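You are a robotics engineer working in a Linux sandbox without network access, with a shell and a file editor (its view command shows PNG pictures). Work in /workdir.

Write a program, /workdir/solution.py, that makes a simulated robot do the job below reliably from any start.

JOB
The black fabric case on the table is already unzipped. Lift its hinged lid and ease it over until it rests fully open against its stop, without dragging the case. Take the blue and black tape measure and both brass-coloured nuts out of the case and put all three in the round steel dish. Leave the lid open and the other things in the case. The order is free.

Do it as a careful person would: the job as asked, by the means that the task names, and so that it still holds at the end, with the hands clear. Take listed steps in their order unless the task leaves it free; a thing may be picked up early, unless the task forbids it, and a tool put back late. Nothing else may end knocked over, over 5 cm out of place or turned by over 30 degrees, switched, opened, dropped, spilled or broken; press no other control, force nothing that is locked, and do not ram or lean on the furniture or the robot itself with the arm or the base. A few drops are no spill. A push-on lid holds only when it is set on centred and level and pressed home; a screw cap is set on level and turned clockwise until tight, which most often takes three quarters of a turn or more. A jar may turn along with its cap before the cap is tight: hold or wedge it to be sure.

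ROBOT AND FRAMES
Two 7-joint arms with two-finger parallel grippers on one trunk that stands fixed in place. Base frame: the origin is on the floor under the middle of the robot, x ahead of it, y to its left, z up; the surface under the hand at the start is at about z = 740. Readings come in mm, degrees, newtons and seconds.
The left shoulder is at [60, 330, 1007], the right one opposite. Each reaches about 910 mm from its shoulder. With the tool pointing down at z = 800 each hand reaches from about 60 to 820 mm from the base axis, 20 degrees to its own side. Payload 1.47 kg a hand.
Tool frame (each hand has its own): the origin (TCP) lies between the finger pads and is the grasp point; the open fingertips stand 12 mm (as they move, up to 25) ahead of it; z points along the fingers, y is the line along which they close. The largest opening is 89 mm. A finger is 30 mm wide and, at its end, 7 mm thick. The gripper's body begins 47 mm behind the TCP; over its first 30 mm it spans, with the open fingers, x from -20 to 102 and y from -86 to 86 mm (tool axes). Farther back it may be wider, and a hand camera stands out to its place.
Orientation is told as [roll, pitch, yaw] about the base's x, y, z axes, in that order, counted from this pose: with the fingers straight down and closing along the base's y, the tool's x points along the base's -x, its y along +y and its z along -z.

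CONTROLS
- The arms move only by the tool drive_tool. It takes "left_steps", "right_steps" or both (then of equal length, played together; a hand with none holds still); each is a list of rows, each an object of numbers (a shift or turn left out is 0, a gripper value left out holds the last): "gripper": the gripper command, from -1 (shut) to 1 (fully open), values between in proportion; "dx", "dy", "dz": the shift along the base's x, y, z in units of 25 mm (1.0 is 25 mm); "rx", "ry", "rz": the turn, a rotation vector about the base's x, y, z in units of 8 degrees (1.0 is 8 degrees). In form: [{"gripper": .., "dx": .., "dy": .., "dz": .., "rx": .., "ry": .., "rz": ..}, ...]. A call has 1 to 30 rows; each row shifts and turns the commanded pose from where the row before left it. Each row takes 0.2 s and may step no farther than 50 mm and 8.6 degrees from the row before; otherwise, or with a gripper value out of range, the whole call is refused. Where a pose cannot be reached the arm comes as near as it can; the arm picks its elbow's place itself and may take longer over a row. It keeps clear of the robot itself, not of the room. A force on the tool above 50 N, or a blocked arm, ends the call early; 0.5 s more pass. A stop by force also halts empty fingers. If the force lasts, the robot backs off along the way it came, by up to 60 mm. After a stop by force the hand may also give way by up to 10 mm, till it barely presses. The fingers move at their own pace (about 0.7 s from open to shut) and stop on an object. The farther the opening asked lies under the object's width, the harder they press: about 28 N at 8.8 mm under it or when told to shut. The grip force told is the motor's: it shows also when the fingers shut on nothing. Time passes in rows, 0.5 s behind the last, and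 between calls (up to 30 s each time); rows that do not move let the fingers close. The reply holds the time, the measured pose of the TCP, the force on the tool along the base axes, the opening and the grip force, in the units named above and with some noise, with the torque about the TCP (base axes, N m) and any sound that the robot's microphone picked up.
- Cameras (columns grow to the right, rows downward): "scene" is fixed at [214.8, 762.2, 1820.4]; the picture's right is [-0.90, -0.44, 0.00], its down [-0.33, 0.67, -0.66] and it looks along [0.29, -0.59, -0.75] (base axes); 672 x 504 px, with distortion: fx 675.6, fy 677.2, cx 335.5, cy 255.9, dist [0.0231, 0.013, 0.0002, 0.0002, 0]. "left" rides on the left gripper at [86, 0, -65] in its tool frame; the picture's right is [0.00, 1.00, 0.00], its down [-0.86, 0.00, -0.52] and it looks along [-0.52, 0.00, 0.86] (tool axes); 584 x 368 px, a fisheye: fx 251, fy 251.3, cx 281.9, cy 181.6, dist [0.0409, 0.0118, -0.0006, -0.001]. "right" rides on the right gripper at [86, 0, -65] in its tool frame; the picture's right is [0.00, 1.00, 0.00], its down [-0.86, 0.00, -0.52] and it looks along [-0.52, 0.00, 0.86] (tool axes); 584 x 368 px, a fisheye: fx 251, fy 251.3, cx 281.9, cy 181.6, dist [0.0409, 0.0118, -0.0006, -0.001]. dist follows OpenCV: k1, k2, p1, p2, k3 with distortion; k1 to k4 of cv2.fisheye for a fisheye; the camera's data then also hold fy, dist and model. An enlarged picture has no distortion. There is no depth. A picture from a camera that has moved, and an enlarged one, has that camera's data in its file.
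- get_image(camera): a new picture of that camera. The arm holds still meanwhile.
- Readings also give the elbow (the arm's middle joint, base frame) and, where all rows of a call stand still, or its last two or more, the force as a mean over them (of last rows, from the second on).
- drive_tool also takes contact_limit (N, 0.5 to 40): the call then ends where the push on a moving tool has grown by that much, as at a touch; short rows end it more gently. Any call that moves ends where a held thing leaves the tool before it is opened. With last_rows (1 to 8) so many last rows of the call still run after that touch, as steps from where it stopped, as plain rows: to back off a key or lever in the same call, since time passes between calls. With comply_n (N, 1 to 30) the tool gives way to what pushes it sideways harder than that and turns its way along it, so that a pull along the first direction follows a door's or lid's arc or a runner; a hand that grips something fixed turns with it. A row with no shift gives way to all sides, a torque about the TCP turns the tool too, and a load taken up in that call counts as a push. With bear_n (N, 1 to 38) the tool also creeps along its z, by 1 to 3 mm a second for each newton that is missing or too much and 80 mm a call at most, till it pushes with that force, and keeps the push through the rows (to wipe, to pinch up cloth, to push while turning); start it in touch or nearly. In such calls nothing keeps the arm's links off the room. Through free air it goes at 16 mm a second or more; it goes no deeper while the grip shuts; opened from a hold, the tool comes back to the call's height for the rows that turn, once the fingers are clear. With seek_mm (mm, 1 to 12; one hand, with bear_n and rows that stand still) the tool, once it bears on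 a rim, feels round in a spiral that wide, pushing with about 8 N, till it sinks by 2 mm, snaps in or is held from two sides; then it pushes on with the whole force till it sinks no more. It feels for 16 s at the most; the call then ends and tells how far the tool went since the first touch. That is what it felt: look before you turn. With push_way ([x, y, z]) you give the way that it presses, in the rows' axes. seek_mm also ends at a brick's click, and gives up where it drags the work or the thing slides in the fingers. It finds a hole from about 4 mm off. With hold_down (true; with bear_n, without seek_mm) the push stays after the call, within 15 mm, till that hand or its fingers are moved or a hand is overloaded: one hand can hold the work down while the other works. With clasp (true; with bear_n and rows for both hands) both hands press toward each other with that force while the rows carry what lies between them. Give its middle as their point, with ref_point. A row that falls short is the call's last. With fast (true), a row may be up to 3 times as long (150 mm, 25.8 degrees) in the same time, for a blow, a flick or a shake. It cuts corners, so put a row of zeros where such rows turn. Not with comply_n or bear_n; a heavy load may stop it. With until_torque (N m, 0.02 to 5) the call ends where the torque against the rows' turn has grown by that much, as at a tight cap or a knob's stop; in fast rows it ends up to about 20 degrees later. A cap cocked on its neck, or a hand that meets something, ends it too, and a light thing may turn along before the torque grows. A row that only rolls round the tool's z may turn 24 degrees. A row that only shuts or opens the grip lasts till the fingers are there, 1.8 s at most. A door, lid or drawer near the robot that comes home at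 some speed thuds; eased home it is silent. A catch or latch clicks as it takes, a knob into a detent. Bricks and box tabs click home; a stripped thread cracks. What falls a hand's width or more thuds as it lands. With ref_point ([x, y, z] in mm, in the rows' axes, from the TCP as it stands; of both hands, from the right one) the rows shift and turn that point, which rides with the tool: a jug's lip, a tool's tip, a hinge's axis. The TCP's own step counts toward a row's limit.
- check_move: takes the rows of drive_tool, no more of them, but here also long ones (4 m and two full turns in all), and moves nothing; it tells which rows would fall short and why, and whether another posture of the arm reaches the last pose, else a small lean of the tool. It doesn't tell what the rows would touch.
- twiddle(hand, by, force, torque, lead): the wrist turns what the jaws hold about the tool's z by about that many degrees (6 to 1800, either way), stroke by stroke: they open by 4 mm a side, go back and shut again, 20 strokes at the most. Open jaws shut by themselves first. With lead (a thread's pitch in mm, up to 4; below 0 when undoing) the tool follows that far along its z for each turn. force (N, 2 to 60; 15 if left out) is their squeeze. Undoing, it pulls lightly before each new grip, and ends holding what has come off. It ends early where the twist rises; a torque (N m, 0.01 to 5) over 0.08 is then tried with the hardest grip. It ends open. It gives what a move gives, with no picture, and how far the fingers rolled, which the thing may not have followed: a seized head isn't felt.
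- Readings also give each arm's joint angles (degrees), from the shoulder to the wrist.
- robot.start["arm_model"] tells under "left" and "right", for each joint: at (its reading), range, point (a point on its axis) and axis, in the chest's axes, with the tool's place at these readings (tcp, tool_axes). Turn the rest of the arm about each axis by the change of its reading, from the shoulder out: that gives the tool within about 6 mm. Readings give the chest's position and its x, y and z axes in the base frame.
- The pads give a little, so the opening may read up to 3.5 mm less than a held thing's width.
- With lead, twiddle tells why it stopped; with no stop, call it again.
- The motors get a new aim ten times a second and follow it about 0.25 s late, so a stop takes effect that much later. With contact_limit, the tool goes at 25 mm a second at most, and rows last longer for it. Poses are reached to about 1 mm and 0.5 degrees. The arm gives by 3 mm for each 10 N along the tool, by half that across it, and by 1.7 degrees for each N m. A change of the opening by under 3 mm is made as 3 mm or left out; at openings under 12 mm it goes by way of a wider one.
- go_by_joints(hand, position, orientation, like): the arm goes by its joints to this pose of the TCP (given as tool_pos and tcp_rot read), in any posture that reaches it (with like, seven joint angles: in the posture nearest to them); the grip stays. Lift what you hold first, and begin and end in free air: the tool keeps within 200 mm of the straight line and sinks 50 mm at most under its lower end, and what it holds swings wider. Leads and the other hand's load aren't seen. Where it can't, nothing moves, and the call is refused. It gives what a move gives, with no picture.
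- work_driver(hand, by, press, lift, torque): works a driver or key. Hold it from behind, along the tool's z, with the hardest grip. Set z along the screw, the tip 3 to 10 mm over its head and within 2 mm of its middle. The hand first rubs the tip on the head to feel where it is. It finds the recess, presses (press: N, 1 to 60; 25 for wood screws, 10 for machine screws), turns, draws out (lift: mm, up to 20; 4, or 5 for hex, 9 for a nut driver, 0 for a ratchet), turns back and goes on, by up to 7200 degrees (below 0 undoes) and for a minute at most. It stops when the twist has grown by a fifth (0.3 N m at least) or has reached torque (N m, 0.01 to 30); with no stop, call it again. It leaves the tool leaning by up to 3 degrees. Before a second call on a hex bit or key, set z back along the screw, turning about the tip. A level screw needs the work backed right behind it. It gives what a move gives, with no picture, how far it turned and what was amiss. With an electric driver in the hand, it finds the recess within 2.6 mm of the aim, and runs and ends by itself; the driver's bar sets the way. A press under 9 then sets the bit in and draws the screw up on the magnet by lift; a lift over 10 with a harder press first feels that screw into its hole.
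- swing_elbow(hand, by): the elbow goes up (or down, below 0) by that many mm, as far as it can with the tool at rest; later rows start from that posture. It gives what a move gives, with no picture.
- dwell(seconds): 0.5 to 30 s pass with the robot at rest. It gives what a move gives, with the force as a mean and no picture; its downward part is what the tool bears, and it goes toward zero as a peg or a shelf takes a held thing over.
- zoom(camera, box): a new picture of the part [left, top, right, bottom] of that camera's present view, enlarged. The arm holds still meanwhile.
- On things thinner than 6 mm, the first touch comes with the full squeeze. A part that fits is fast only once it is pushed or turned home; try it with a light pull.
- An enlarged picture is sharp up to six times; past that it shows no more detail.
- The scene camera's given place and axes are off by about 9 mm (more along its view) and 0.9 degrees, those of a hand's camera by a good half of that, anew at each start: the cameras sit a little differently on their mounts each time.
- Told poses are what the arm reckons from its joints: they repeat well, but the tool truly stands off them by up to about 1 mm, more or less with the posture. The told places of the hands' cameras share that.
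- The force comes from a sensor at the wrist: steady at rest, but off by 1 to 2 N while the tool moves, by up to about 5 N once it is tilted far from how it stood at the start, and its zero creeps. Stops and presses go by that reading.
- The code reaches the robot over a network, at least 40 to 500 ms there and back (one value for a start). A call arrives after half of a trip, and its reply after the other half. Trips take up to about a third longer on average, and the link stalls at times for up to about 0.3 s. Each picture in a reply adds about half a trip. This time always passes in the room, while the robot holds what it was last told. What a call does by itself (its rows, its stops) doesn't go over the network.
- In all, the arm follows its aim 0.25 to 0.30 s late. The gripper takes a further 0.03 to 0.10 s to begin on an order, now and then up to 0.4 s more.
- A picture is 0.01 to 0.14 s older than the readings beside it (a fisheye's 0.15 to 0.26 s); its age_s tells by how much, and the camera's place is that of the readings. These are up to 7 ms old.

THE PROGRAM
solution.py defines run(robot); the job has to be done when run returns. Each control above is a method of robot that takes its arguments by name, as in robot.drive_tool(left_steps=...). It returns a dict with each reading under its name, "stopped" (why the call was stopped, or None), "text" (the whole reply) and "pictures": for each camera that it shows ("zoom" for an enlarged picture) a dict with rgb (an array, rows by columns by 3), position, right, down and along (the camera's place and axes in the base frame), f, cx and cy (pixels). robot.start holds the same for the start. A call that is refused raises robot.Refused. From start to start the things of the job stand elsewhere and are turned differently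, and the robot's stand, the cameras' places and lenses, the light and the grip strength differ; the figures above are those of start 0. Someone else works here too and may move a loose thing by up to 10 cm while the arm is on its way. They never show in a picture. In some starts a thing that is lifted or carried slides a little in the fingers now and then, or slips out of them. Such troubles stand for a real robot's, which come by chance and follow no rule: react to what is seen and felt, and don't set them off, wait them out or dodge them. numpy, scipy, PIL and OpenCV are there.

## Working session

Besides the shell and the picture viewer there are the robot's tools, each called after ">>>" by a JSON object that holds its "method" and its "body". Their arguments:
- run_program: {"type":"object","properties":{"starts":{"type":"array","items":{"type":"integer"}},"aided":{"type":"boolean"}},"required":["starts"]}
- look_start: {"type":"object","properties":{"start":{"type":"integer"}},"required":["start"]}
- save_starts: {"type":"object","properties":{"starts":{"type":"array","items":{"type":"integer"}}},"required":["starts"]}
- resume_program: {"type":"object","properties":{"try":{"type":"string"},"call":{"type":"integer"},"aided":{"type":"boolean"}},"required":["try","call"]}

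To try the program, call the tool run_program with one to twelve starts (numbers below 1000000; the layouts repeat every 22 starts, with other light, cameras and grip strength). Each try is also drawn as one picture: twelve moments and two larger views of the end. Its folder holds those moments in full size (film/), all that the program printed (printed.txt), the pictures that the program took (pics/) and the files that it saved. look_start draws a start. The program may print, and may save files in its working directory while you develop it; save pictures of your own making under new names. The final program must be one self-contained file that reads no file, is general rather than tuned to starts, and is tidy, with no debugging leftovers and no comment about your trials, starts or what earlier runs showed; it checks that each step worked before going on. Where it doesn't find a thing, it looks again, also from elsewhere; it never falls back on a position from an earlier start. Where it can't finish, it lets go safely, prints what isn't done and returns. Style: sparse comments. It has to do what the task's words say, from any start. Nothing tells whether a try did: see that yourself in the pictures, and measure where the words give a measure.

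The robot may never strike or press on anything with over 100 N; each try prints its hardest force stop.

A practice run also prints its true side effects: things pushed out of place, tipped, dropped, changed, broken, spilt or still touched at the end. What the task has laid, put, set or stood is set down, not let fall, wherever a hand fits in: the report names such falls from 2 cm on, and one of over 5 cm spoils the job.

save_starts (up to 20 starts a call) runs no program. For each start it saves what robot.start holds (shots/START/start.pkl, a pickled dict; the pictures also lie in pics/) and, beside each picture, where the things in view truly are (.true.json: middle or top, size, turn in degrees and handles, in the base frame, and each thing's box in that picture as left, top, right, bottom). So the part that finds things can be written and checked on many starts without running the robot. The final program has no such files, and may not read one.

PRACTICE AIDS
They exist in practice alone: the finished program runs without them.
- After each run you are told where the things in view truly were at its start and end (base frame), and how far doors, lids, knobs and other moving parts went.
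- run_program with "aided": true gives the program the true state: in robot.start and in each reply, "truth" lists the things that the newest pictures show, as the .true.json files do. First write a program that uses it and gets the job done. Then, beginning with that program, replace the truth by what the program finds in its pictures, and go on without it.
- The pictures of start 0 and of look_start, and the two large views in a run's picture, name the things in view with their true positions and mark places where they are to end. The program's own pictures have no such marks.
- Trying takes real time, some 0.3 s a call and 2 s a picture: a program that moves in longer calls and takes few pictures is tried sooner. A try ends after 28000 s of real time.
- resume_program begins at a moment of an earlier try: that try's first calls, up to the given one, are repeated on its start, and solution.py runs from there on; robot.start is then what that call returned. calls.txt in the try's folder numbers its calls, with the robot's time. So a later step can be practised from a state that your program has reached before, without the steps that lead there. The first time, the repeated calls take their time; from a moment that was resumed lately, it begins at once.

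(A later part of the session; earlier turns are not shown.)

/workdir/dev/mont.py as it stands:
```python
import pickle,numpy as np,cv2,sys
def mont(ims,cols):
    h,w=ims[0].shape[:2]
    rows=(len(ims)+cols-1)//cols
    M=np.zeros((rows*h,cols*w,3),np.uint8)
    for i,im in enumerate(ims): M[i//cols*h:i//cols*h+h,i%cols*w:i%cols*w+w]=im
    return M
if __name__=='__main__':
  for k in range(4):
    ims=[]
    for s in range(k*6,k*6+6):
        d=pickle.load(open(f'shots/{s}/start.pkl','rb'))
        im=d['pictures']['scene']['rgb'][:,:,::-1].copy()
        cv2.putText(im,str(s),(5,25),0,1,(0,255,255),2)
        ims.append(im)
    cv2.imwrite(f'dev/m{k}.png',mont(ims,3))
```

View /workdir/dev/m1.png

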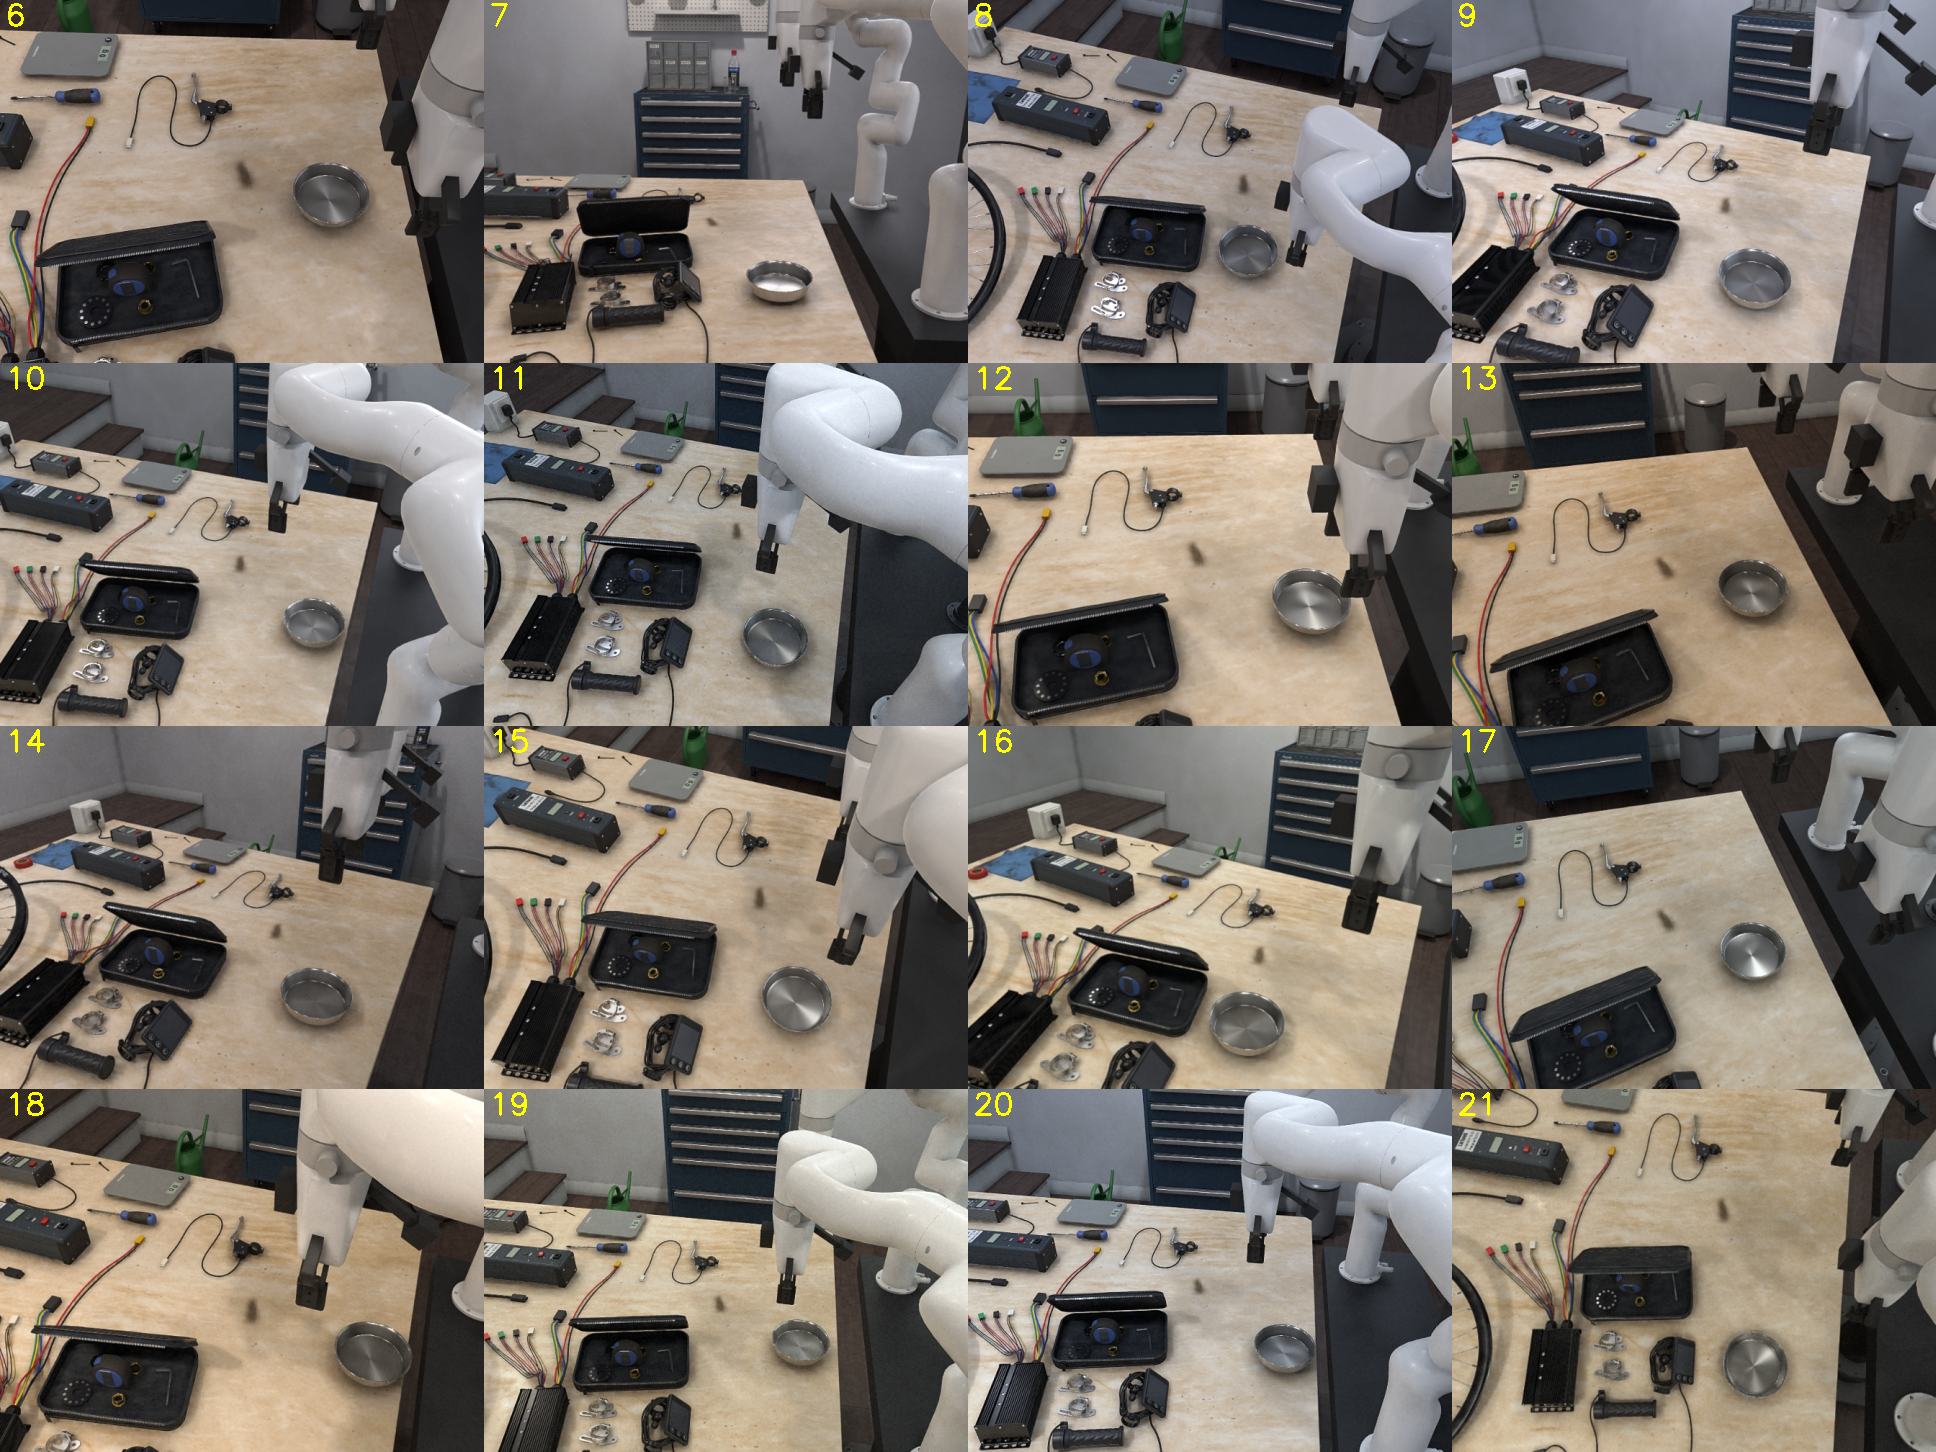

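View /workdir/dev/m2.png

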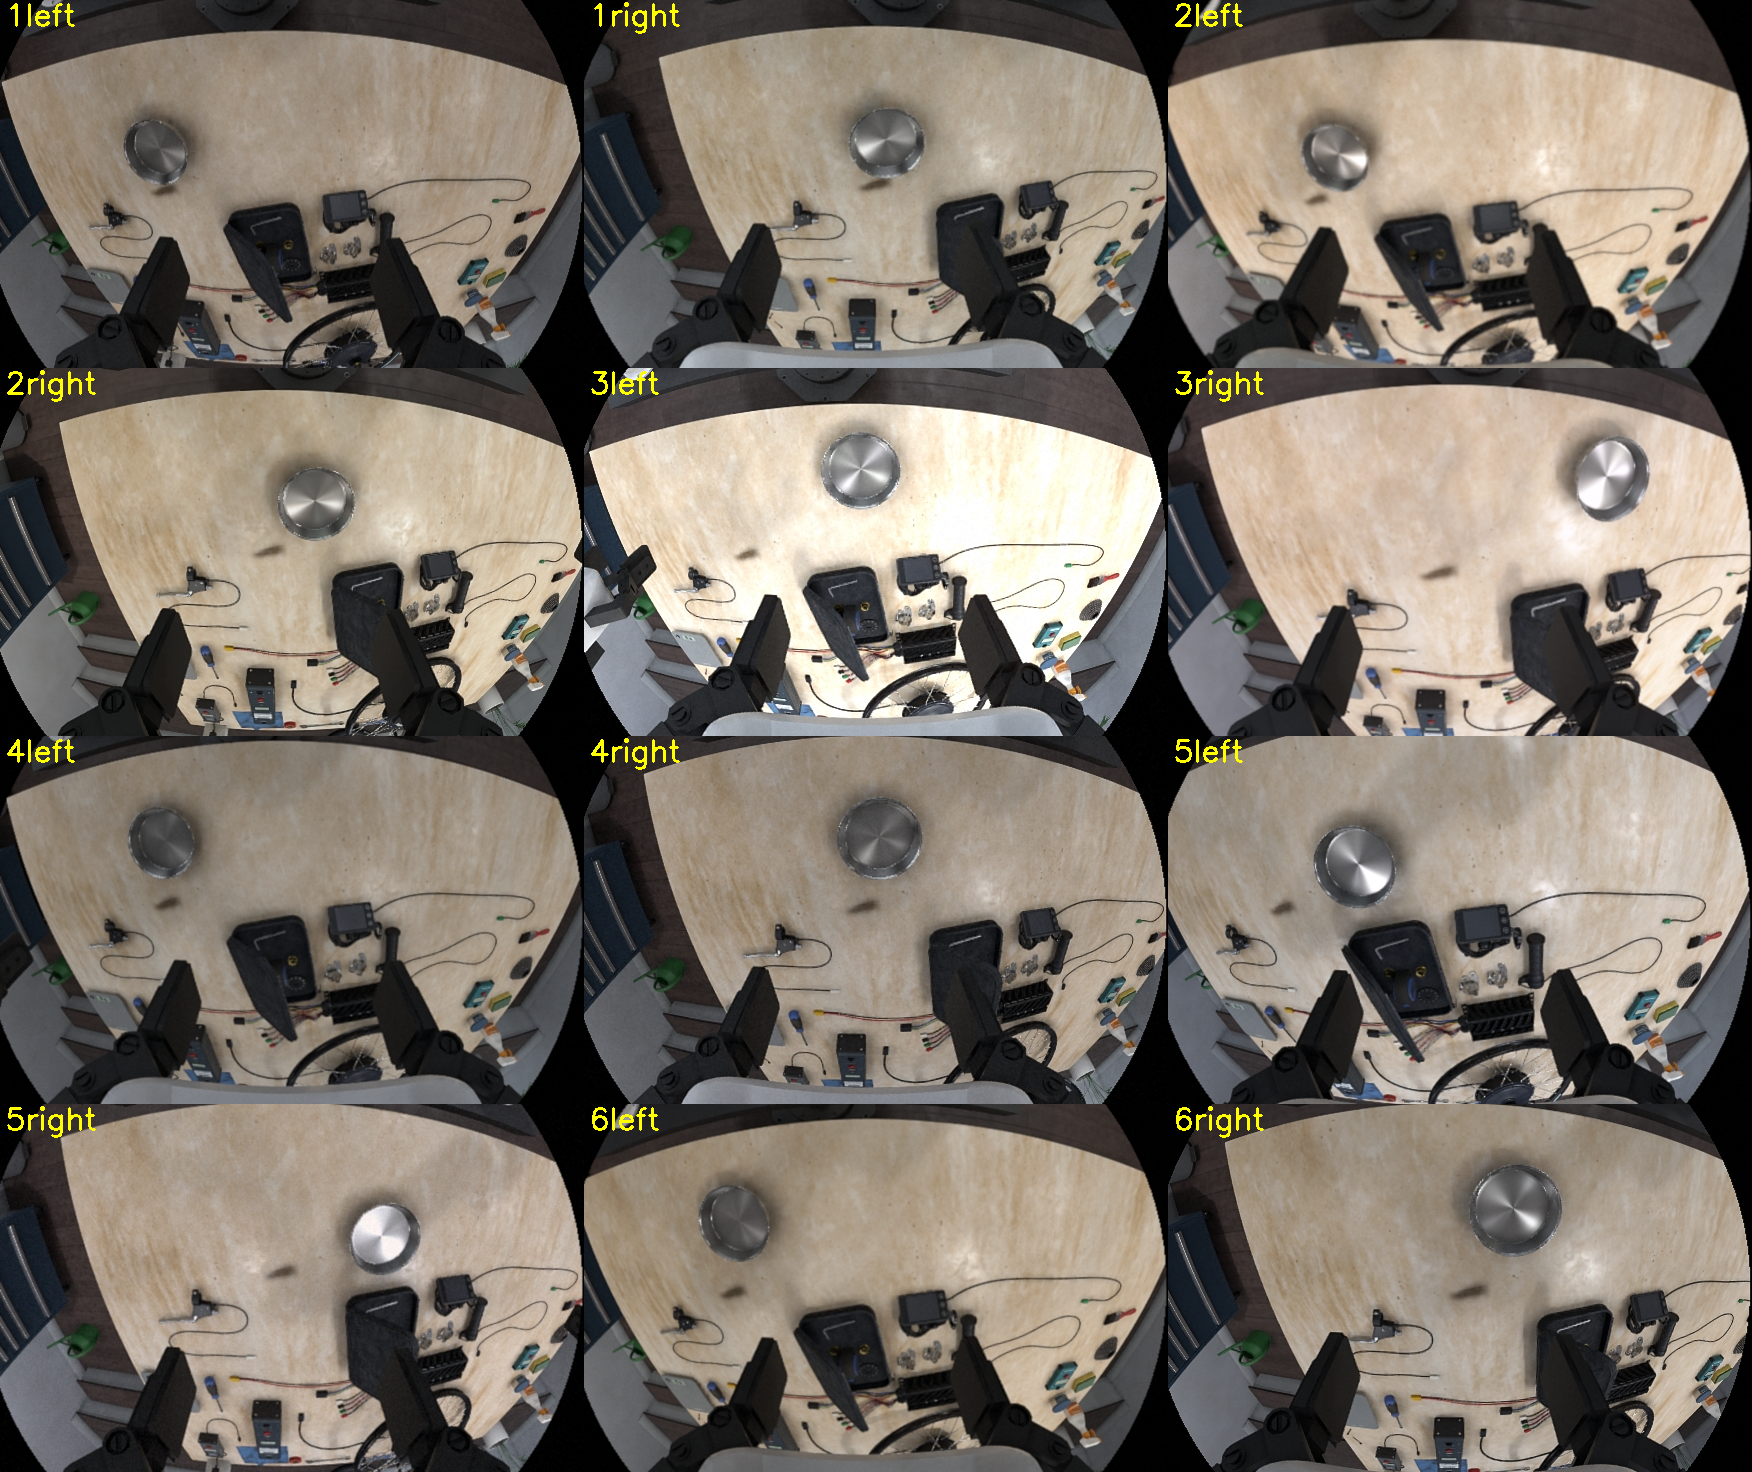

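View /workdir/dev/c1.png

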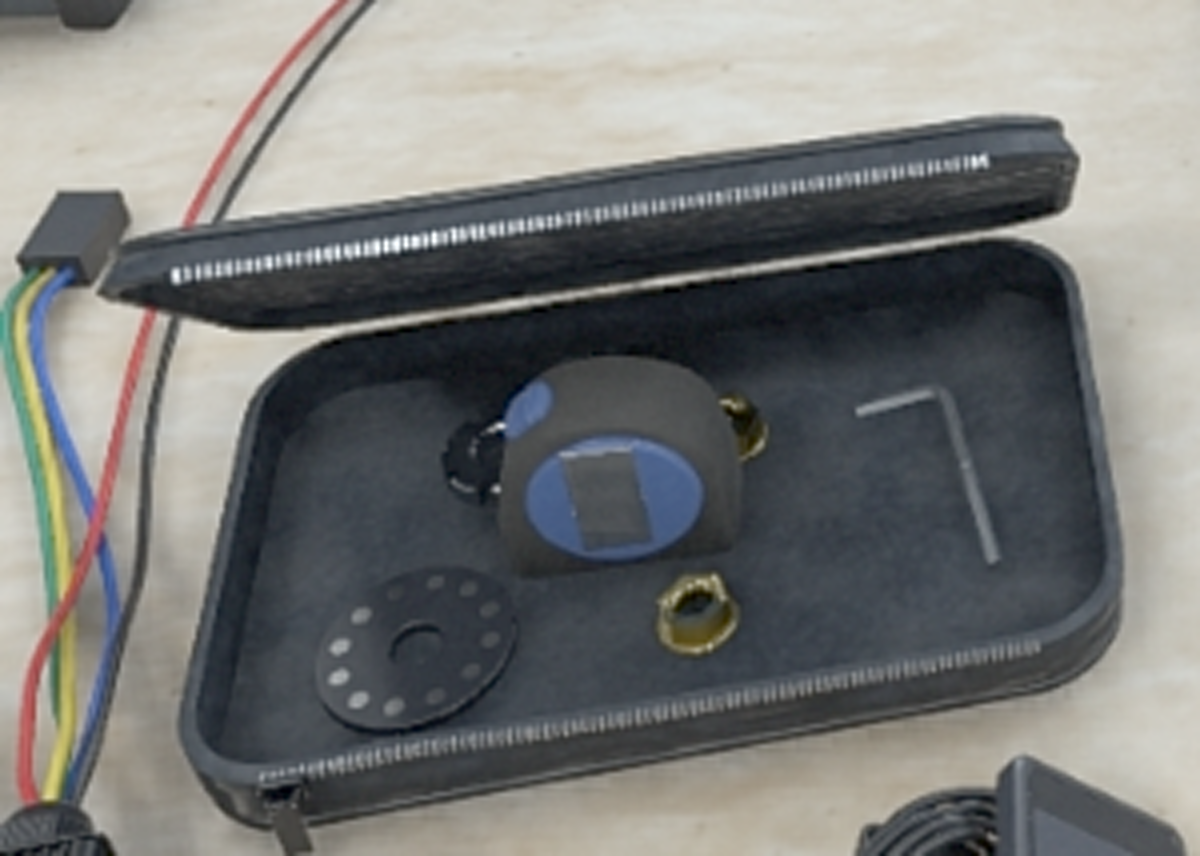

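```bash
cd /workdir; cat > dev/kin.py <<'E'
import pickle,numpy as np
from scipy.spatial.transform import Rotation as Rot
from scipy.optimize import least_squares
D=pickle.load(open('/workdir/shots/0/start.pkl','rb'))
R0=np.diag([-1.,1,-1])
def rpy(r,p,y): return Rot.from_euler('xyz',[r,p,y],degrees=True).as_matrix()@R0
class Arm:
    def __init__(s,side,d=D):
        m=d['arm_model'][side]; s.at=np.array(m['at']); s.rng=np.array(m['range']); s.P=np.array(m['point']); s.A=np.array(m['axis']); s.A/=np.linalg.norm(s.A,axis=1)[:,None]
        s.tcp=np.array(m['tcp']); s.R=np.array(m['tool_axes']).T; s.c=np.array(d['chest position'])
    def fk(s,q,full=False):
        R=np.eye(3);t=np.zeros(3);pts=[];ax=[]
        for i in range(7):
            pts.append(R@s.P[i]+t+s.c); ax.append(R@s.A[i])
            r=Rot.from_rotvec(s.A[i]*np.radians(q[i]-s.at[i])).as_matrix()
            t=R@(s.P[i]-r@s.P[i])+t; R=R@r
        if full: return R@s.tcp+t+s.c,R@s.R,np.array(pts),np.array(ax)
        return R@s.tcp+t+s.c,R@s.R
    def ik(s,p,R,q0=None,it=80):
        q=np.array(s.at if q0 is None else q0,float)
        for _ in range(it):
            pp,RR,pts,ax=s.fk(q,True)
            e=np.r_[p-pp,200*Rot.from_matrix(R@RR.T).as_rotvec()]
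            if np.linalg.norm(e)<.05: break
            J=np.vstack([np.cross(ax,pp-pts).T,200*ax.T])
            dq=np.degrees(J.T@np.linalg.solve(J@J.T+np.eye(6)*100,e))
            dq*=min(1,15/np.abs(dq).max())
            q=np.clip(q+dq,s.rng[:,0]+2,s.rng[:,1]-2)
        return q,np.linalg.norm(e)
if __name__=='__main__':
    np.set_printoptions(precision=1,suppress=True)
    for side in ('left','right'):
        a=Arm(side); p,R,pts,ax=a.fk(np.zeros(7),True); print(p,R,pts,ax,sep='\n')
    a=Arm('left')
    for name,p in (('tape',[785,139,790]),('nut',[761,100,768]),('nut',[755,176,768]),('farcorner',[880,100,768])):
        for yaw in (12,-20,192,160):
            out=[]
            for t in (0,10,15,20,25,30,40,50):
                az=yaw if abs(yaw)<90 else yaw-180
                R=Rot.from_rotvec(np.radians(t)*np.array([np.sin(np.radians(az)),-np.cos(np.radians(az)),0])).as_matrix()@rpy(0,0,yaw)
                q0=a.at.copy()
                if yaw>90:q0[6]+=180
                q,e=a.ik(np.array(p,float),R,q0)
                out.append(f'{t}:{e:.0f}/{q[3]:.0f}')
            print(name,yaw,out,q)
E
python3 dev/kin.py
```

```text
[ -41.   330.1 1889.2]
[[-1.  0. -0.]
 [-0. -1.  0.]
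 [-0.  0.  1.]]
[[  60.   330.1 1006.9]
 [  60.   330.1 1006.9]
 [  60.   330.1 1299.9]
 [ 112.5  330.1 1299.9]
 [  35.   330.1 1642.4]
 [  35.   330.1 1642.4]
 [ -41.   330.1 1739.4]]
[[ 0.  0. -1.]
 [-0.  1.  0.]
 [ 0. -0. -1.]
 [-0.  1. -0.]
 [-0.  0. -1.]
 [-0.  1.  0.]
 [ 0. -0. -1.]]
[ -41.2 -329.8 1889.2]
[[-1. -0. -0.]
 [ 0. -1.  0.]
 [-0.  0.  1.]]
[[  60.  -329.9 1006.9]
 [  60.  -329.9 1006.9]
 [  60.  -329.9 1299.9]
 [ 112.5 -329.9 1299.9]
 [  34.9 -329.9 1642.4]
 [  34.9 -329.9 1642.4]
 [ -41.1 -329.9 1739.4]]
[[ 0.  0.  1.]
 [ 0.  1.  0.]
 [-0. -0.  1.]
 [ 0.  1. -0.]
 [-0.  0.  1.]
 [ 0.  1. -0.]
 [-0.  0.  1.]]
tape 12 ['0:314/-1', '10:36/42', '15:3/54', '20:0/62', '25:0/69', '30:0/73', '40:0/86', '50:0/91'] [  50.5   63.1  -42.7   91.3    2.9   -2.7 -130.5]
tape -20 ['0:334/-1', '10:10/45', '15:0/59', '20:0/67', '25:0/73', '30:0/78', '40:0/82', '50:0/79'] [ 163.3  -61.9 -145.2   79.2 -115.6    7.2  -98.6]
tape 192 ['0:314/-1', '10:36/42', '15:3/54', '20:0/62', '25:0/69', '30:0/73', '40:0/86', '50:0/91'] [ 50.5  63.1 -42.7  91.3   2.9  -2.7  49.5]
tape 160 ['0:314/-1', '10:10/46', '15:0/59', '20:0/67', '25:0/73', '30:0/78', '40:0/83', '50:0/79'] [ 163.3  -61.9 -145.2   79.2 -115.7    7.2   81.4]
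nut 12 ['0:201/26', '10:0/52', '15:0/62', '20:0/69', '25:0/75', '30:0/80', '40:0/88', '50:0/92'] [  56.9   66.2  -45.6   92.4    0.7   -2.  -122. ]
nut -20 ['0:163/31', '10:6/54', '15:0/64', '20:0/72', '25:0/77', '30:0/81', '40:0/84', '50:0/82'] [ 166.5  -62.1 -144.3   81.6 -126.7   11.7  -85.6]
nut 192 ['0:137/24', '10:0/52', '15:0/62', '20:0/69', '25:0/75', '30:0/80', '40:0/88', '50:0/92'] [ 56.9  66.2 -45.6  92.4   0.7  -2.   58. ]
nut 160 ['0:158/29', '10:6/54', '15:0/64', '20:0/72', '25:0/77', '30:0/81', '40:0/84', '50:0/82'] [ 166.5  -62.1 -144.3   81.6 -126.7   11.8   94.4]
nut 12 ['0:10/43', '10:0/66', '15:0/73', '20:0/78', '25:0/82', '30:0/85', '40:0/90', '50:0/102'] [  51.2   61.6  -44.3  101.6   -5.7  -11.6 -122.7]
nut -20 ['0:8/43', '10:0/67', '15:0/75', '20:0/81', '25:0/85', '30:0/88', '40:0/90', '50:0/88'] [ 151.   -64.3 -134.9   88.  -131.7   12.1  -92.9]
nut 192 ['0:10/43', '10:0/66', '15:0/73', '20:0/78', '25:0/82', '30:0/85', '40:0/90', '50:0/102'] [ 51.2  61.6 -44.3 101.6  -5.7 -11.5  57.3]
nut 160 ['0:8/43', '10:0/67', '15:0/75', '20:0/81', '25:0/85', '30:0/88', '40:0/90', '50:0/88'] [ 151.   -64.3 -134.9   88.  -131.7   12.1   87.1]
farcorner 12 ['0:325/31', '10:304/14', '15:284/20', '20:415/-1', '25:38/18', '30:24/36', '40:9/29', '50:0/39'] [  34.4   87.9  -46.3   38.8   15.2   21.4 -134. ]
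farcorner -20 ['0:297/16', '10:273/20', '15:320/26', '20:194/17', '25:398/-1', '30:389/-1', '40:62/35', '50:13/42'] [ 173.   -89.6 -126.7   42.3  -85.3   18.6 -150.4]
farcorner 192 ['0:325/31', '10:303/14', '15:286/14', '20:408/-1', '25:38/18', '30:24/36', '40:9/28', '50:0/39'] [ 34.4  88.  -46.4  38.7  15.2  21.5  46. ]
farcorner 160 ['0:298/16', '10:280/20', '15:302/30', '20:293/16', '25:386/-1', '30:364/-1', '40:62/35', '50:13/42'] [ 173.   -89.6 -126.7   42.4  -85.3   18.6   29.7]
```

```bash
cd /workdir; cat > dev/base.py <<'E'
import numpy as np, cv2, pickle, time, os
from scipy.spatial.transform import Rotation as Rot
R0=np.diag([-1.,1,-1])
def rpy(r,p,y): return Rot.from_euler('xyz',[r,p,y],degrees=True).as_matrix()@R0
def rv(ax,deg): 
    ax=np.array(ax,float); return Rot.from_rotvec(ax/np.linalg.norm(ax)*np.radians(deg)).as_matrix()
def lean(az,t): return rv([np.sin(np.radians(az)),-np.cos(np.radians(az)),0],t)
class B:
    def __init__(s,robot):
        s.r=robot; s.last=robot.start; s.n=0
    def pose(s,h): return np.array(s.last[h+'_tool_pos']),rpy(*s.last[h+'_tcp_rot'])
    def rows(s,p0,Ra,p,R,step=40,ang=8,g=None):
        w=Rot.from_matrix(R@Ra.T).as_rotvec(degrees=True); d=np.array(p,float)-p0
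        n=max(1,int(np.ceil(max(np.linalg.norm(d)/step,np.linalg.norm(w)/ang))))
        row=dict(zip(('dx','dy','dz','rx','ry','rz'),map(float,np.r_[d/25/n,w/8/n])))
        if g is not None: row['gripper']=g
        return [dict(row) for _ in range(n)]
    def drive(s,h,rows,**k):
        for i in range(0,len(rows),30):
            s.last=s.r.drive_tool(**{h+'_steps':rows[i:i+30]},**k)
            if s.last['stopped']: break
        s.show(h)
        return s.last
    def show(s,h):
        l=s.last
        print('t',l['t'],h,l[h+'_tool_pos'],l[h+'_tcp_rot'],'F',l[h+'_contact_force'],'w',l[h+'_gripper_width'],l[h+'_finger_force'],'q',l[h+'_joint angles'],l['stopped'] or '')
    def move(s,h,p,R=None,step=40,ang=8,g=None,**k):
        p0,Ra=s.pose(h)
        return s.drive(h,s.rows(p0,Ra,p,Ra if R is None else R,step,ang,g),**k)
    def pic(s,c,name=None,box=None):
        r=s.r.get_image(camera=c) if box is None else s.r.zoom(camera=c,box=box)
        p=r['pictures'][c if box is None else 'zoom']
        if name: pickle.dump(dict(pic=p,truth=r.get('truth'),state={k:v for k,v in s.last.items() if k not in('pictures','truth')}),open(name+'.pkl','wb'))
        return p
E
cat dev/base.py > solution.py; cat >> solution.py <<'E'
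def run(robot):
    b=B(robot); print(os.getcwd(), os.listdir('.'))
    print(robot.start['truth'])
    t=time.time()
    r=b.move('left',[560,230,1100],rpy(0,0,0))
    print(time.time()-t, r.keys(), list(r['pictures'].keys())); print(r['text'])
    r=robot.get_image(camera='left'); print(r.keys(), r['text'])
    b.pic('left','a1')
    b.move('left',[700,260,1000],lean(-30,10)@rpy(0,0,0))
    b.pic('left','a2')
    b.pic('scene','s2')
    b.move('left',[580,160,950],lean(12,30)@rpy(0,0,12))
    b.pic('left','a3')
    b.move('left',[520,60,900],lean(12,45)@rpy(0,0,12))
    b.pic('left','a4')
    b.move('left',[450,100,900],rpy(0,0,0))
    b.pic('scene','s5')
    b.move('right',[450,-150,900],rv([1,0,0],60)@rpy(0,0,-90))
    b.pic('right','a5')
    b.move('left',[450,100,900],rpy(0,0,90))
    b.pic('right','a6')
    b.drive('left',[{'gripper':-1}])
    b.pic('right','a7')
    b.pic('left','a8')
E
```

```text
(no output)
```

>>> {"method": "run_program", "body": {"starts": [1], "aided": true}}

```text
start 1: the program ran to its end; ended at 19 s after 19 calls; force stops 0; side effects: none; picture: runs/003_start1/film.png
truly, at the start (base frame, mm): case lid middle [776.0, 98.0, 845.0], turned to 49.6 degrees (shut 0.0, open 170.0); tape measure middle [785.0, 139.0, 776.0], turned 10.0 degrees; parts dish middle [473.0, -108.0, 761.0], turned 40.0 degrees; axle nut middle [755.0, 176.0, 748.0], turned -90.0 degrees; axle nut middle [761.0, 100.0, 748.0], turned -70.0 degrees
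truly, at the end (base frame, mm): case lid middle [776.0, 98.0, 845.0], turned to 49.6 degrees (shut 0.0, open 170.0); tape measure middle [785.0, 139.0, 776.0], turned 10.0 degrees; parts dish middle [473.0, -108.0, 761.0], turned 40.0 degrees; axle nut middle [755.0, 176.0, 748.0], turned -90.0 degrees; axle nut middle [761.0, 100.0, 748.0], turned -70.0 degrees; kit hex key middle [690.0, 121.0, 745.0], turned -70.0 degrees; handlebar display middle [633.0, 319.0, 767.0], turned -90.0 degrees; minus key middle [590.0, 342.0, 757.0], slid to -0.0 (shut 0.0, open 2.0); power key middle [603.0, 344.0, 771.0], slid to -0.0 (shut 0.0, open 2.0); plus key middle [616.0, 346.0, 785.0], slid to -0.0 (shut 0.0, open 2.0); cut-off brake middle [668.0, -308.0, 756.0], turned -90.0 degrees; zip case middle [768.0, 138.0, 754.0], turned -78.0 degrees; cut-off lever middle [720.0, -381.0, 750.0], turned to -0.0 degrees (shut 0.0, open 26.0); brake lead middle [784.0, -313.0, 742.0]; display lead middle [623.0, 439.0, 752.0]; right clamp screw middle [792.0, 270.0, 750.0], turned to -0.0 degrees (shut 0.0, open 360.0)
truly, parts that move: case lid turns from 0 (shut) to 170 (open) degrees: 49.6 at the start, 49.6 to 49.6 on the way, 49.6 at the end; throttle grip turns from 0 (shut) to 65 (open) degrees: -0 at the start, -0 to -0 on the way, -0 at the end; right clamp screw turns from 0 (shut) to 360 (open) degrees: -0 at the start, -0 to -0 on the way, -0 at the end; plus key slides from 0 (shut) to 2 (open) mm: -0 at the start, -0 to -0 on the way, -0 at the end; power key slides from 0 (shut) to 2 (open) mm: -0 at the start, -0 to -0 on the way, -0 at the end; minus key slides from 0 (shut) to 2 (open) mm: -0 at the start, -0 to -0 on the way, -0 at the end; right clamp band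 turns from 0 (shut) to 15 (open) degrees: 0 at the start, 0 to 0 on the way, 0 at the end; zip slider slides from 0 (shut) to 197 (open) mm: 197 at the start, 197 to 197 on the way, 197 at the end
90.0, 'tilt': 0, 'foot_top_z': [743.0, 754.0]}, {'name': 'axle nut', 'centre': [761.0, 100.0, 748.0], 'size': [22.0, 19.0, 11.0], 'yaw': -70.0, 'tilt': 0, 'foot_top_z': [743.0, 754.0]}]
t 2.6 left [559.4, 230.1, 1101.3] [0.0, 0.1, -0.1] F [0.4, 0.1, -0.2] w 88.8 0.1 q [51.1, 9.2, -44.5, 86.6, 6.4, 86.9, -173.4] 
1.6441633701324463 dict_keys(['stopped', 'text', 't', 'left_tool_pos', 'left_tcp_rot', 'left_contact_force', 'left_torque', 'left_gripper_width', 'left_finger_force', 'left_joint angles', 'left_elbow', 'right_tool_pos', 'right_tcp_rot', 'right_contact_force', 'right_torque', 'right_gripper_width', 'right_finger_force', 'right_joint angles', 'right_elbow', "left joints allow a turn about the tool's z of", 'chest position', 'chest axes', 'truth', 'pictures']) []
t: 2.6
left_tool_pos: [559.4, 230.1, 1101.3]
left_tcp_rot: [0.0, 0.1, -0.1]
left_contact_force: [0.4, 0.1, -0.2]
left_torque: [-0.01, 0.06, 0.0]
left_gripper_width: 88.8
left_finger_force: 0.1
left_joint angles: [51.1, 9.2, -44.5, 86.6, 6.4, 86.9, -173.4]
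left_elbow: [141.0, 288.0, 1290.0]
right_tool_pos: [362.1, -149.0, 1162.3]
right_tcp_rot: [0.0, 0.0, 0.0]
right_contact_force: [0.1, 0.3, -0.1]
right_torque: [-0.04, 0.01, 0.0]
right_gripper_width: 88.8
right_finger_force: 0.0
right_joint angles: [57.3, -22.9, -19.1, 105.6, -7.4, 96.1, -141.2]
right_elbow: [37.0, -396.9, 1296.1]
left joints allow a turn about the tool's z of: [0.0, -360.0]
chest position: [0.1, 0.0, 1006.9]
chest axes: [[1.0, 0.0, 0.0], [0.0, 1.0, 0.0], [0.0, 0.0, 1.0]]
dict_keys(['stopped', 'text', 'taken', 'truth', 'pictures']) taken
t 5.1 left [700.0, 259.6, 999.5] [-5.3, -8.5, 0.5] F [-0.1, 0.0, 0.1] w 88.8 0.0 q [1.8, 27.0, 4.1, 78.1, 2.8, 66.0, -175.5] 
t 6.9 left [580.2, 160.2, 950.0] [-0.1, -30.2, 11.9] F [-0.1, 0.3, -0.2] w 88.8 0.0 q [18.2, 2.1, 3.2, 126.7, -34.1, 29.6, -120.0] 
t 9.1 left [519.7, 60.9, 898.8] [0.1, -45.0, 12.3] F [0.5, 0.0, -0.2] w 88.8 0.1 q [29.3, 6.6, 9.4, 130.5, -75.1, 35.6, -67.7] 
t 11.0 left [450.4, 99.6, 900.4] [0.1, -0.1, 0.1] F [0.0, -0.2, -0.2] w 88.8 0.1 q [21.9, 1.6, 8.7, 126.7, -0.5, 51.7, -149.0] 
t 14.5 right [450.8, -150.4, 900.1] [0.1, 59.8, -89.7] F [-0.3, -0.5, -0.5] w 88.8 0.0 q [45.5, 5.0, -47.1, 138.6, 71.7, 70.3, -139.3] 
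t 17.5 left [450.5, 100.6, 900.1] [-0.1, 0.0, 90.0] F [0.3, 0.4, -0.6] w 88.8 0.0 q [22.5, 1.5, 8.0, 126.9, -0.3, 51.6, -59.3] 
t 19.0 left [450.5, 100.6, 900.8] [0.0, 0.0, 89.9] F [0.2, -0.1, -0.6] w 0.0 18.6 q [22.5, 1.4, 8.1, 126.8, -0.3, 51.7, -59.5]
```

```bash
cd /workdir; ls runs/003_start1 runs/003_start1/*/; head -c 600 runs/003_start1/printed.txt; cat runs/003_start1/calls.txt | cut -c1-200; cat > dev/view.py <<'E'
import pickle,sys,numpy as np,cv2
sys.path.insert(0,'/workdir/dev')
from mont import mont
import argparse
ap=argparse.ArgumentParser(); ap.add_argument('f',nargs='+'); ap.add_argument('-c',type=int,default=2); ap.add_argument('-s',type=float,default=1.5); ap.add_argument('-g',type=float,default=0.7); ap.add_argument('-o',default='/workdir/dev/v.png')
a=ap.parse_args()
ims=[]
for f in a.f:
    if f.endswith('.pkl'): im=pickle.load(open(f,'rb'))['pic']['rgb'][:,:,::-1]
    else: im=cv2.imread(f)
    im=(255*(im/255.)**a.g).astype(np.uint8)
    im=cv2.resize(im,None,fx=a.s,fy=a.s,interpolation=cv2.INTER_CUBIC if a.s>1 else cv2.INTER_AREA)
    cv2.putText(im,f.split('/')[-1][:-4],(5,20),0,.6,(0,255,255),2); ims.append(im)
h=max(i.shape[0] for i in ims); w=max(i.shape[1] for i in ims)
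ims=[cv2.copyMakeBorder(i,0,h-i.shape[0],0,w-i.shape[1],cv2.BORDER_CONSTANT) for i in ims]
cv2.imwrite(a.o,mont(ims,a.c))
E
python3 dev/view.py runs/003_start1/a[1-8].pkl -s 1.4
```

```text
runs/003_start1:
a1.pkl
a2.pkl
a3.pkl
a4.pkl
a5.pkl
a6.pkl
a7.pkl
a8.pkl
calls.txt
film
film.png
pics
printed.txt
s2.pkl
s5.pkl
solution.py

runs/003_start1/film/:
00_0s.png
01_5s.png
02_5s.png
03_5s.png
04_5s.png
05_11s.png
06_11s.png
07_11s.png
08_11s.png
09_18s.png
10_18s.png
11_19s.png

runs/003_start1/pics/:
000_left.json
000_left.png
000_right.json
000_right.png
000_scene.json
000_scene.png
002_left.json
002_left.png
003_left.json
003_left.png
006_left.json
006_left.png
007_scene.json
007_scene.png
009_left.json
009_left.png
011_left.json
011_left.png
014_scene.json
014_scene.png
016_right.json
016_right.png
019_right.json
019_right.png
021_right.json
021_right.png
022_left.json
022_left.png
/workdir/runs/003_start1 ['.link', 'solution.py', 'printed.txt', 'pics']
[{'name': 'case lid', 'centre': [776.0, 98.0, 845.0], 'handles': [[764.0, 155.0, 911.0]], 'moves': 'turns', 'axis': [0.98, 0.21, 0.0], 'pivot': [787.0, 49.0, 769.0], 'now': 49.6, 'shut_open': [0.0, 170.0]}, {'name': 'tape measure', 'centre': [785.0, 139.0, 776.0], 'size': [72.0, 32.0, 67.0], 'yaw': 10.0, 'tilt': 1, 'foot_top_z': [743.0, 810.0]}, {'name': 'parts dish', 'centre': [473.0, -108.0, 761.0], 'size': [150.0, 146.0, 42.0], 'yaw': 40.0, 'tilt': 0, 'foot_top_z': [740.0, 782.0]}, {'name': 'axle nut', 'centre': [755.01 2.6 s drive_tool
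2 2.6 s get_image
3 2.7 s get_image
4 5.1 s drive_tool
5 5.2 s get_image
6 5.3 s get_image
7 6.9 s drive_tool
8 6.9 s get_image
9 9.1 s drive_tool
10 9.2 s get_image
11 11.0 s drive_tool
12 11.1 s get_image
13 14.5 s drive_tool
14 14.5 s get_image
15 17.5 s drive_tool
16 17.6 s get_image
17 19.0 s drive_tool
18 19.1 s get_image
19 19.1 s get_image
```

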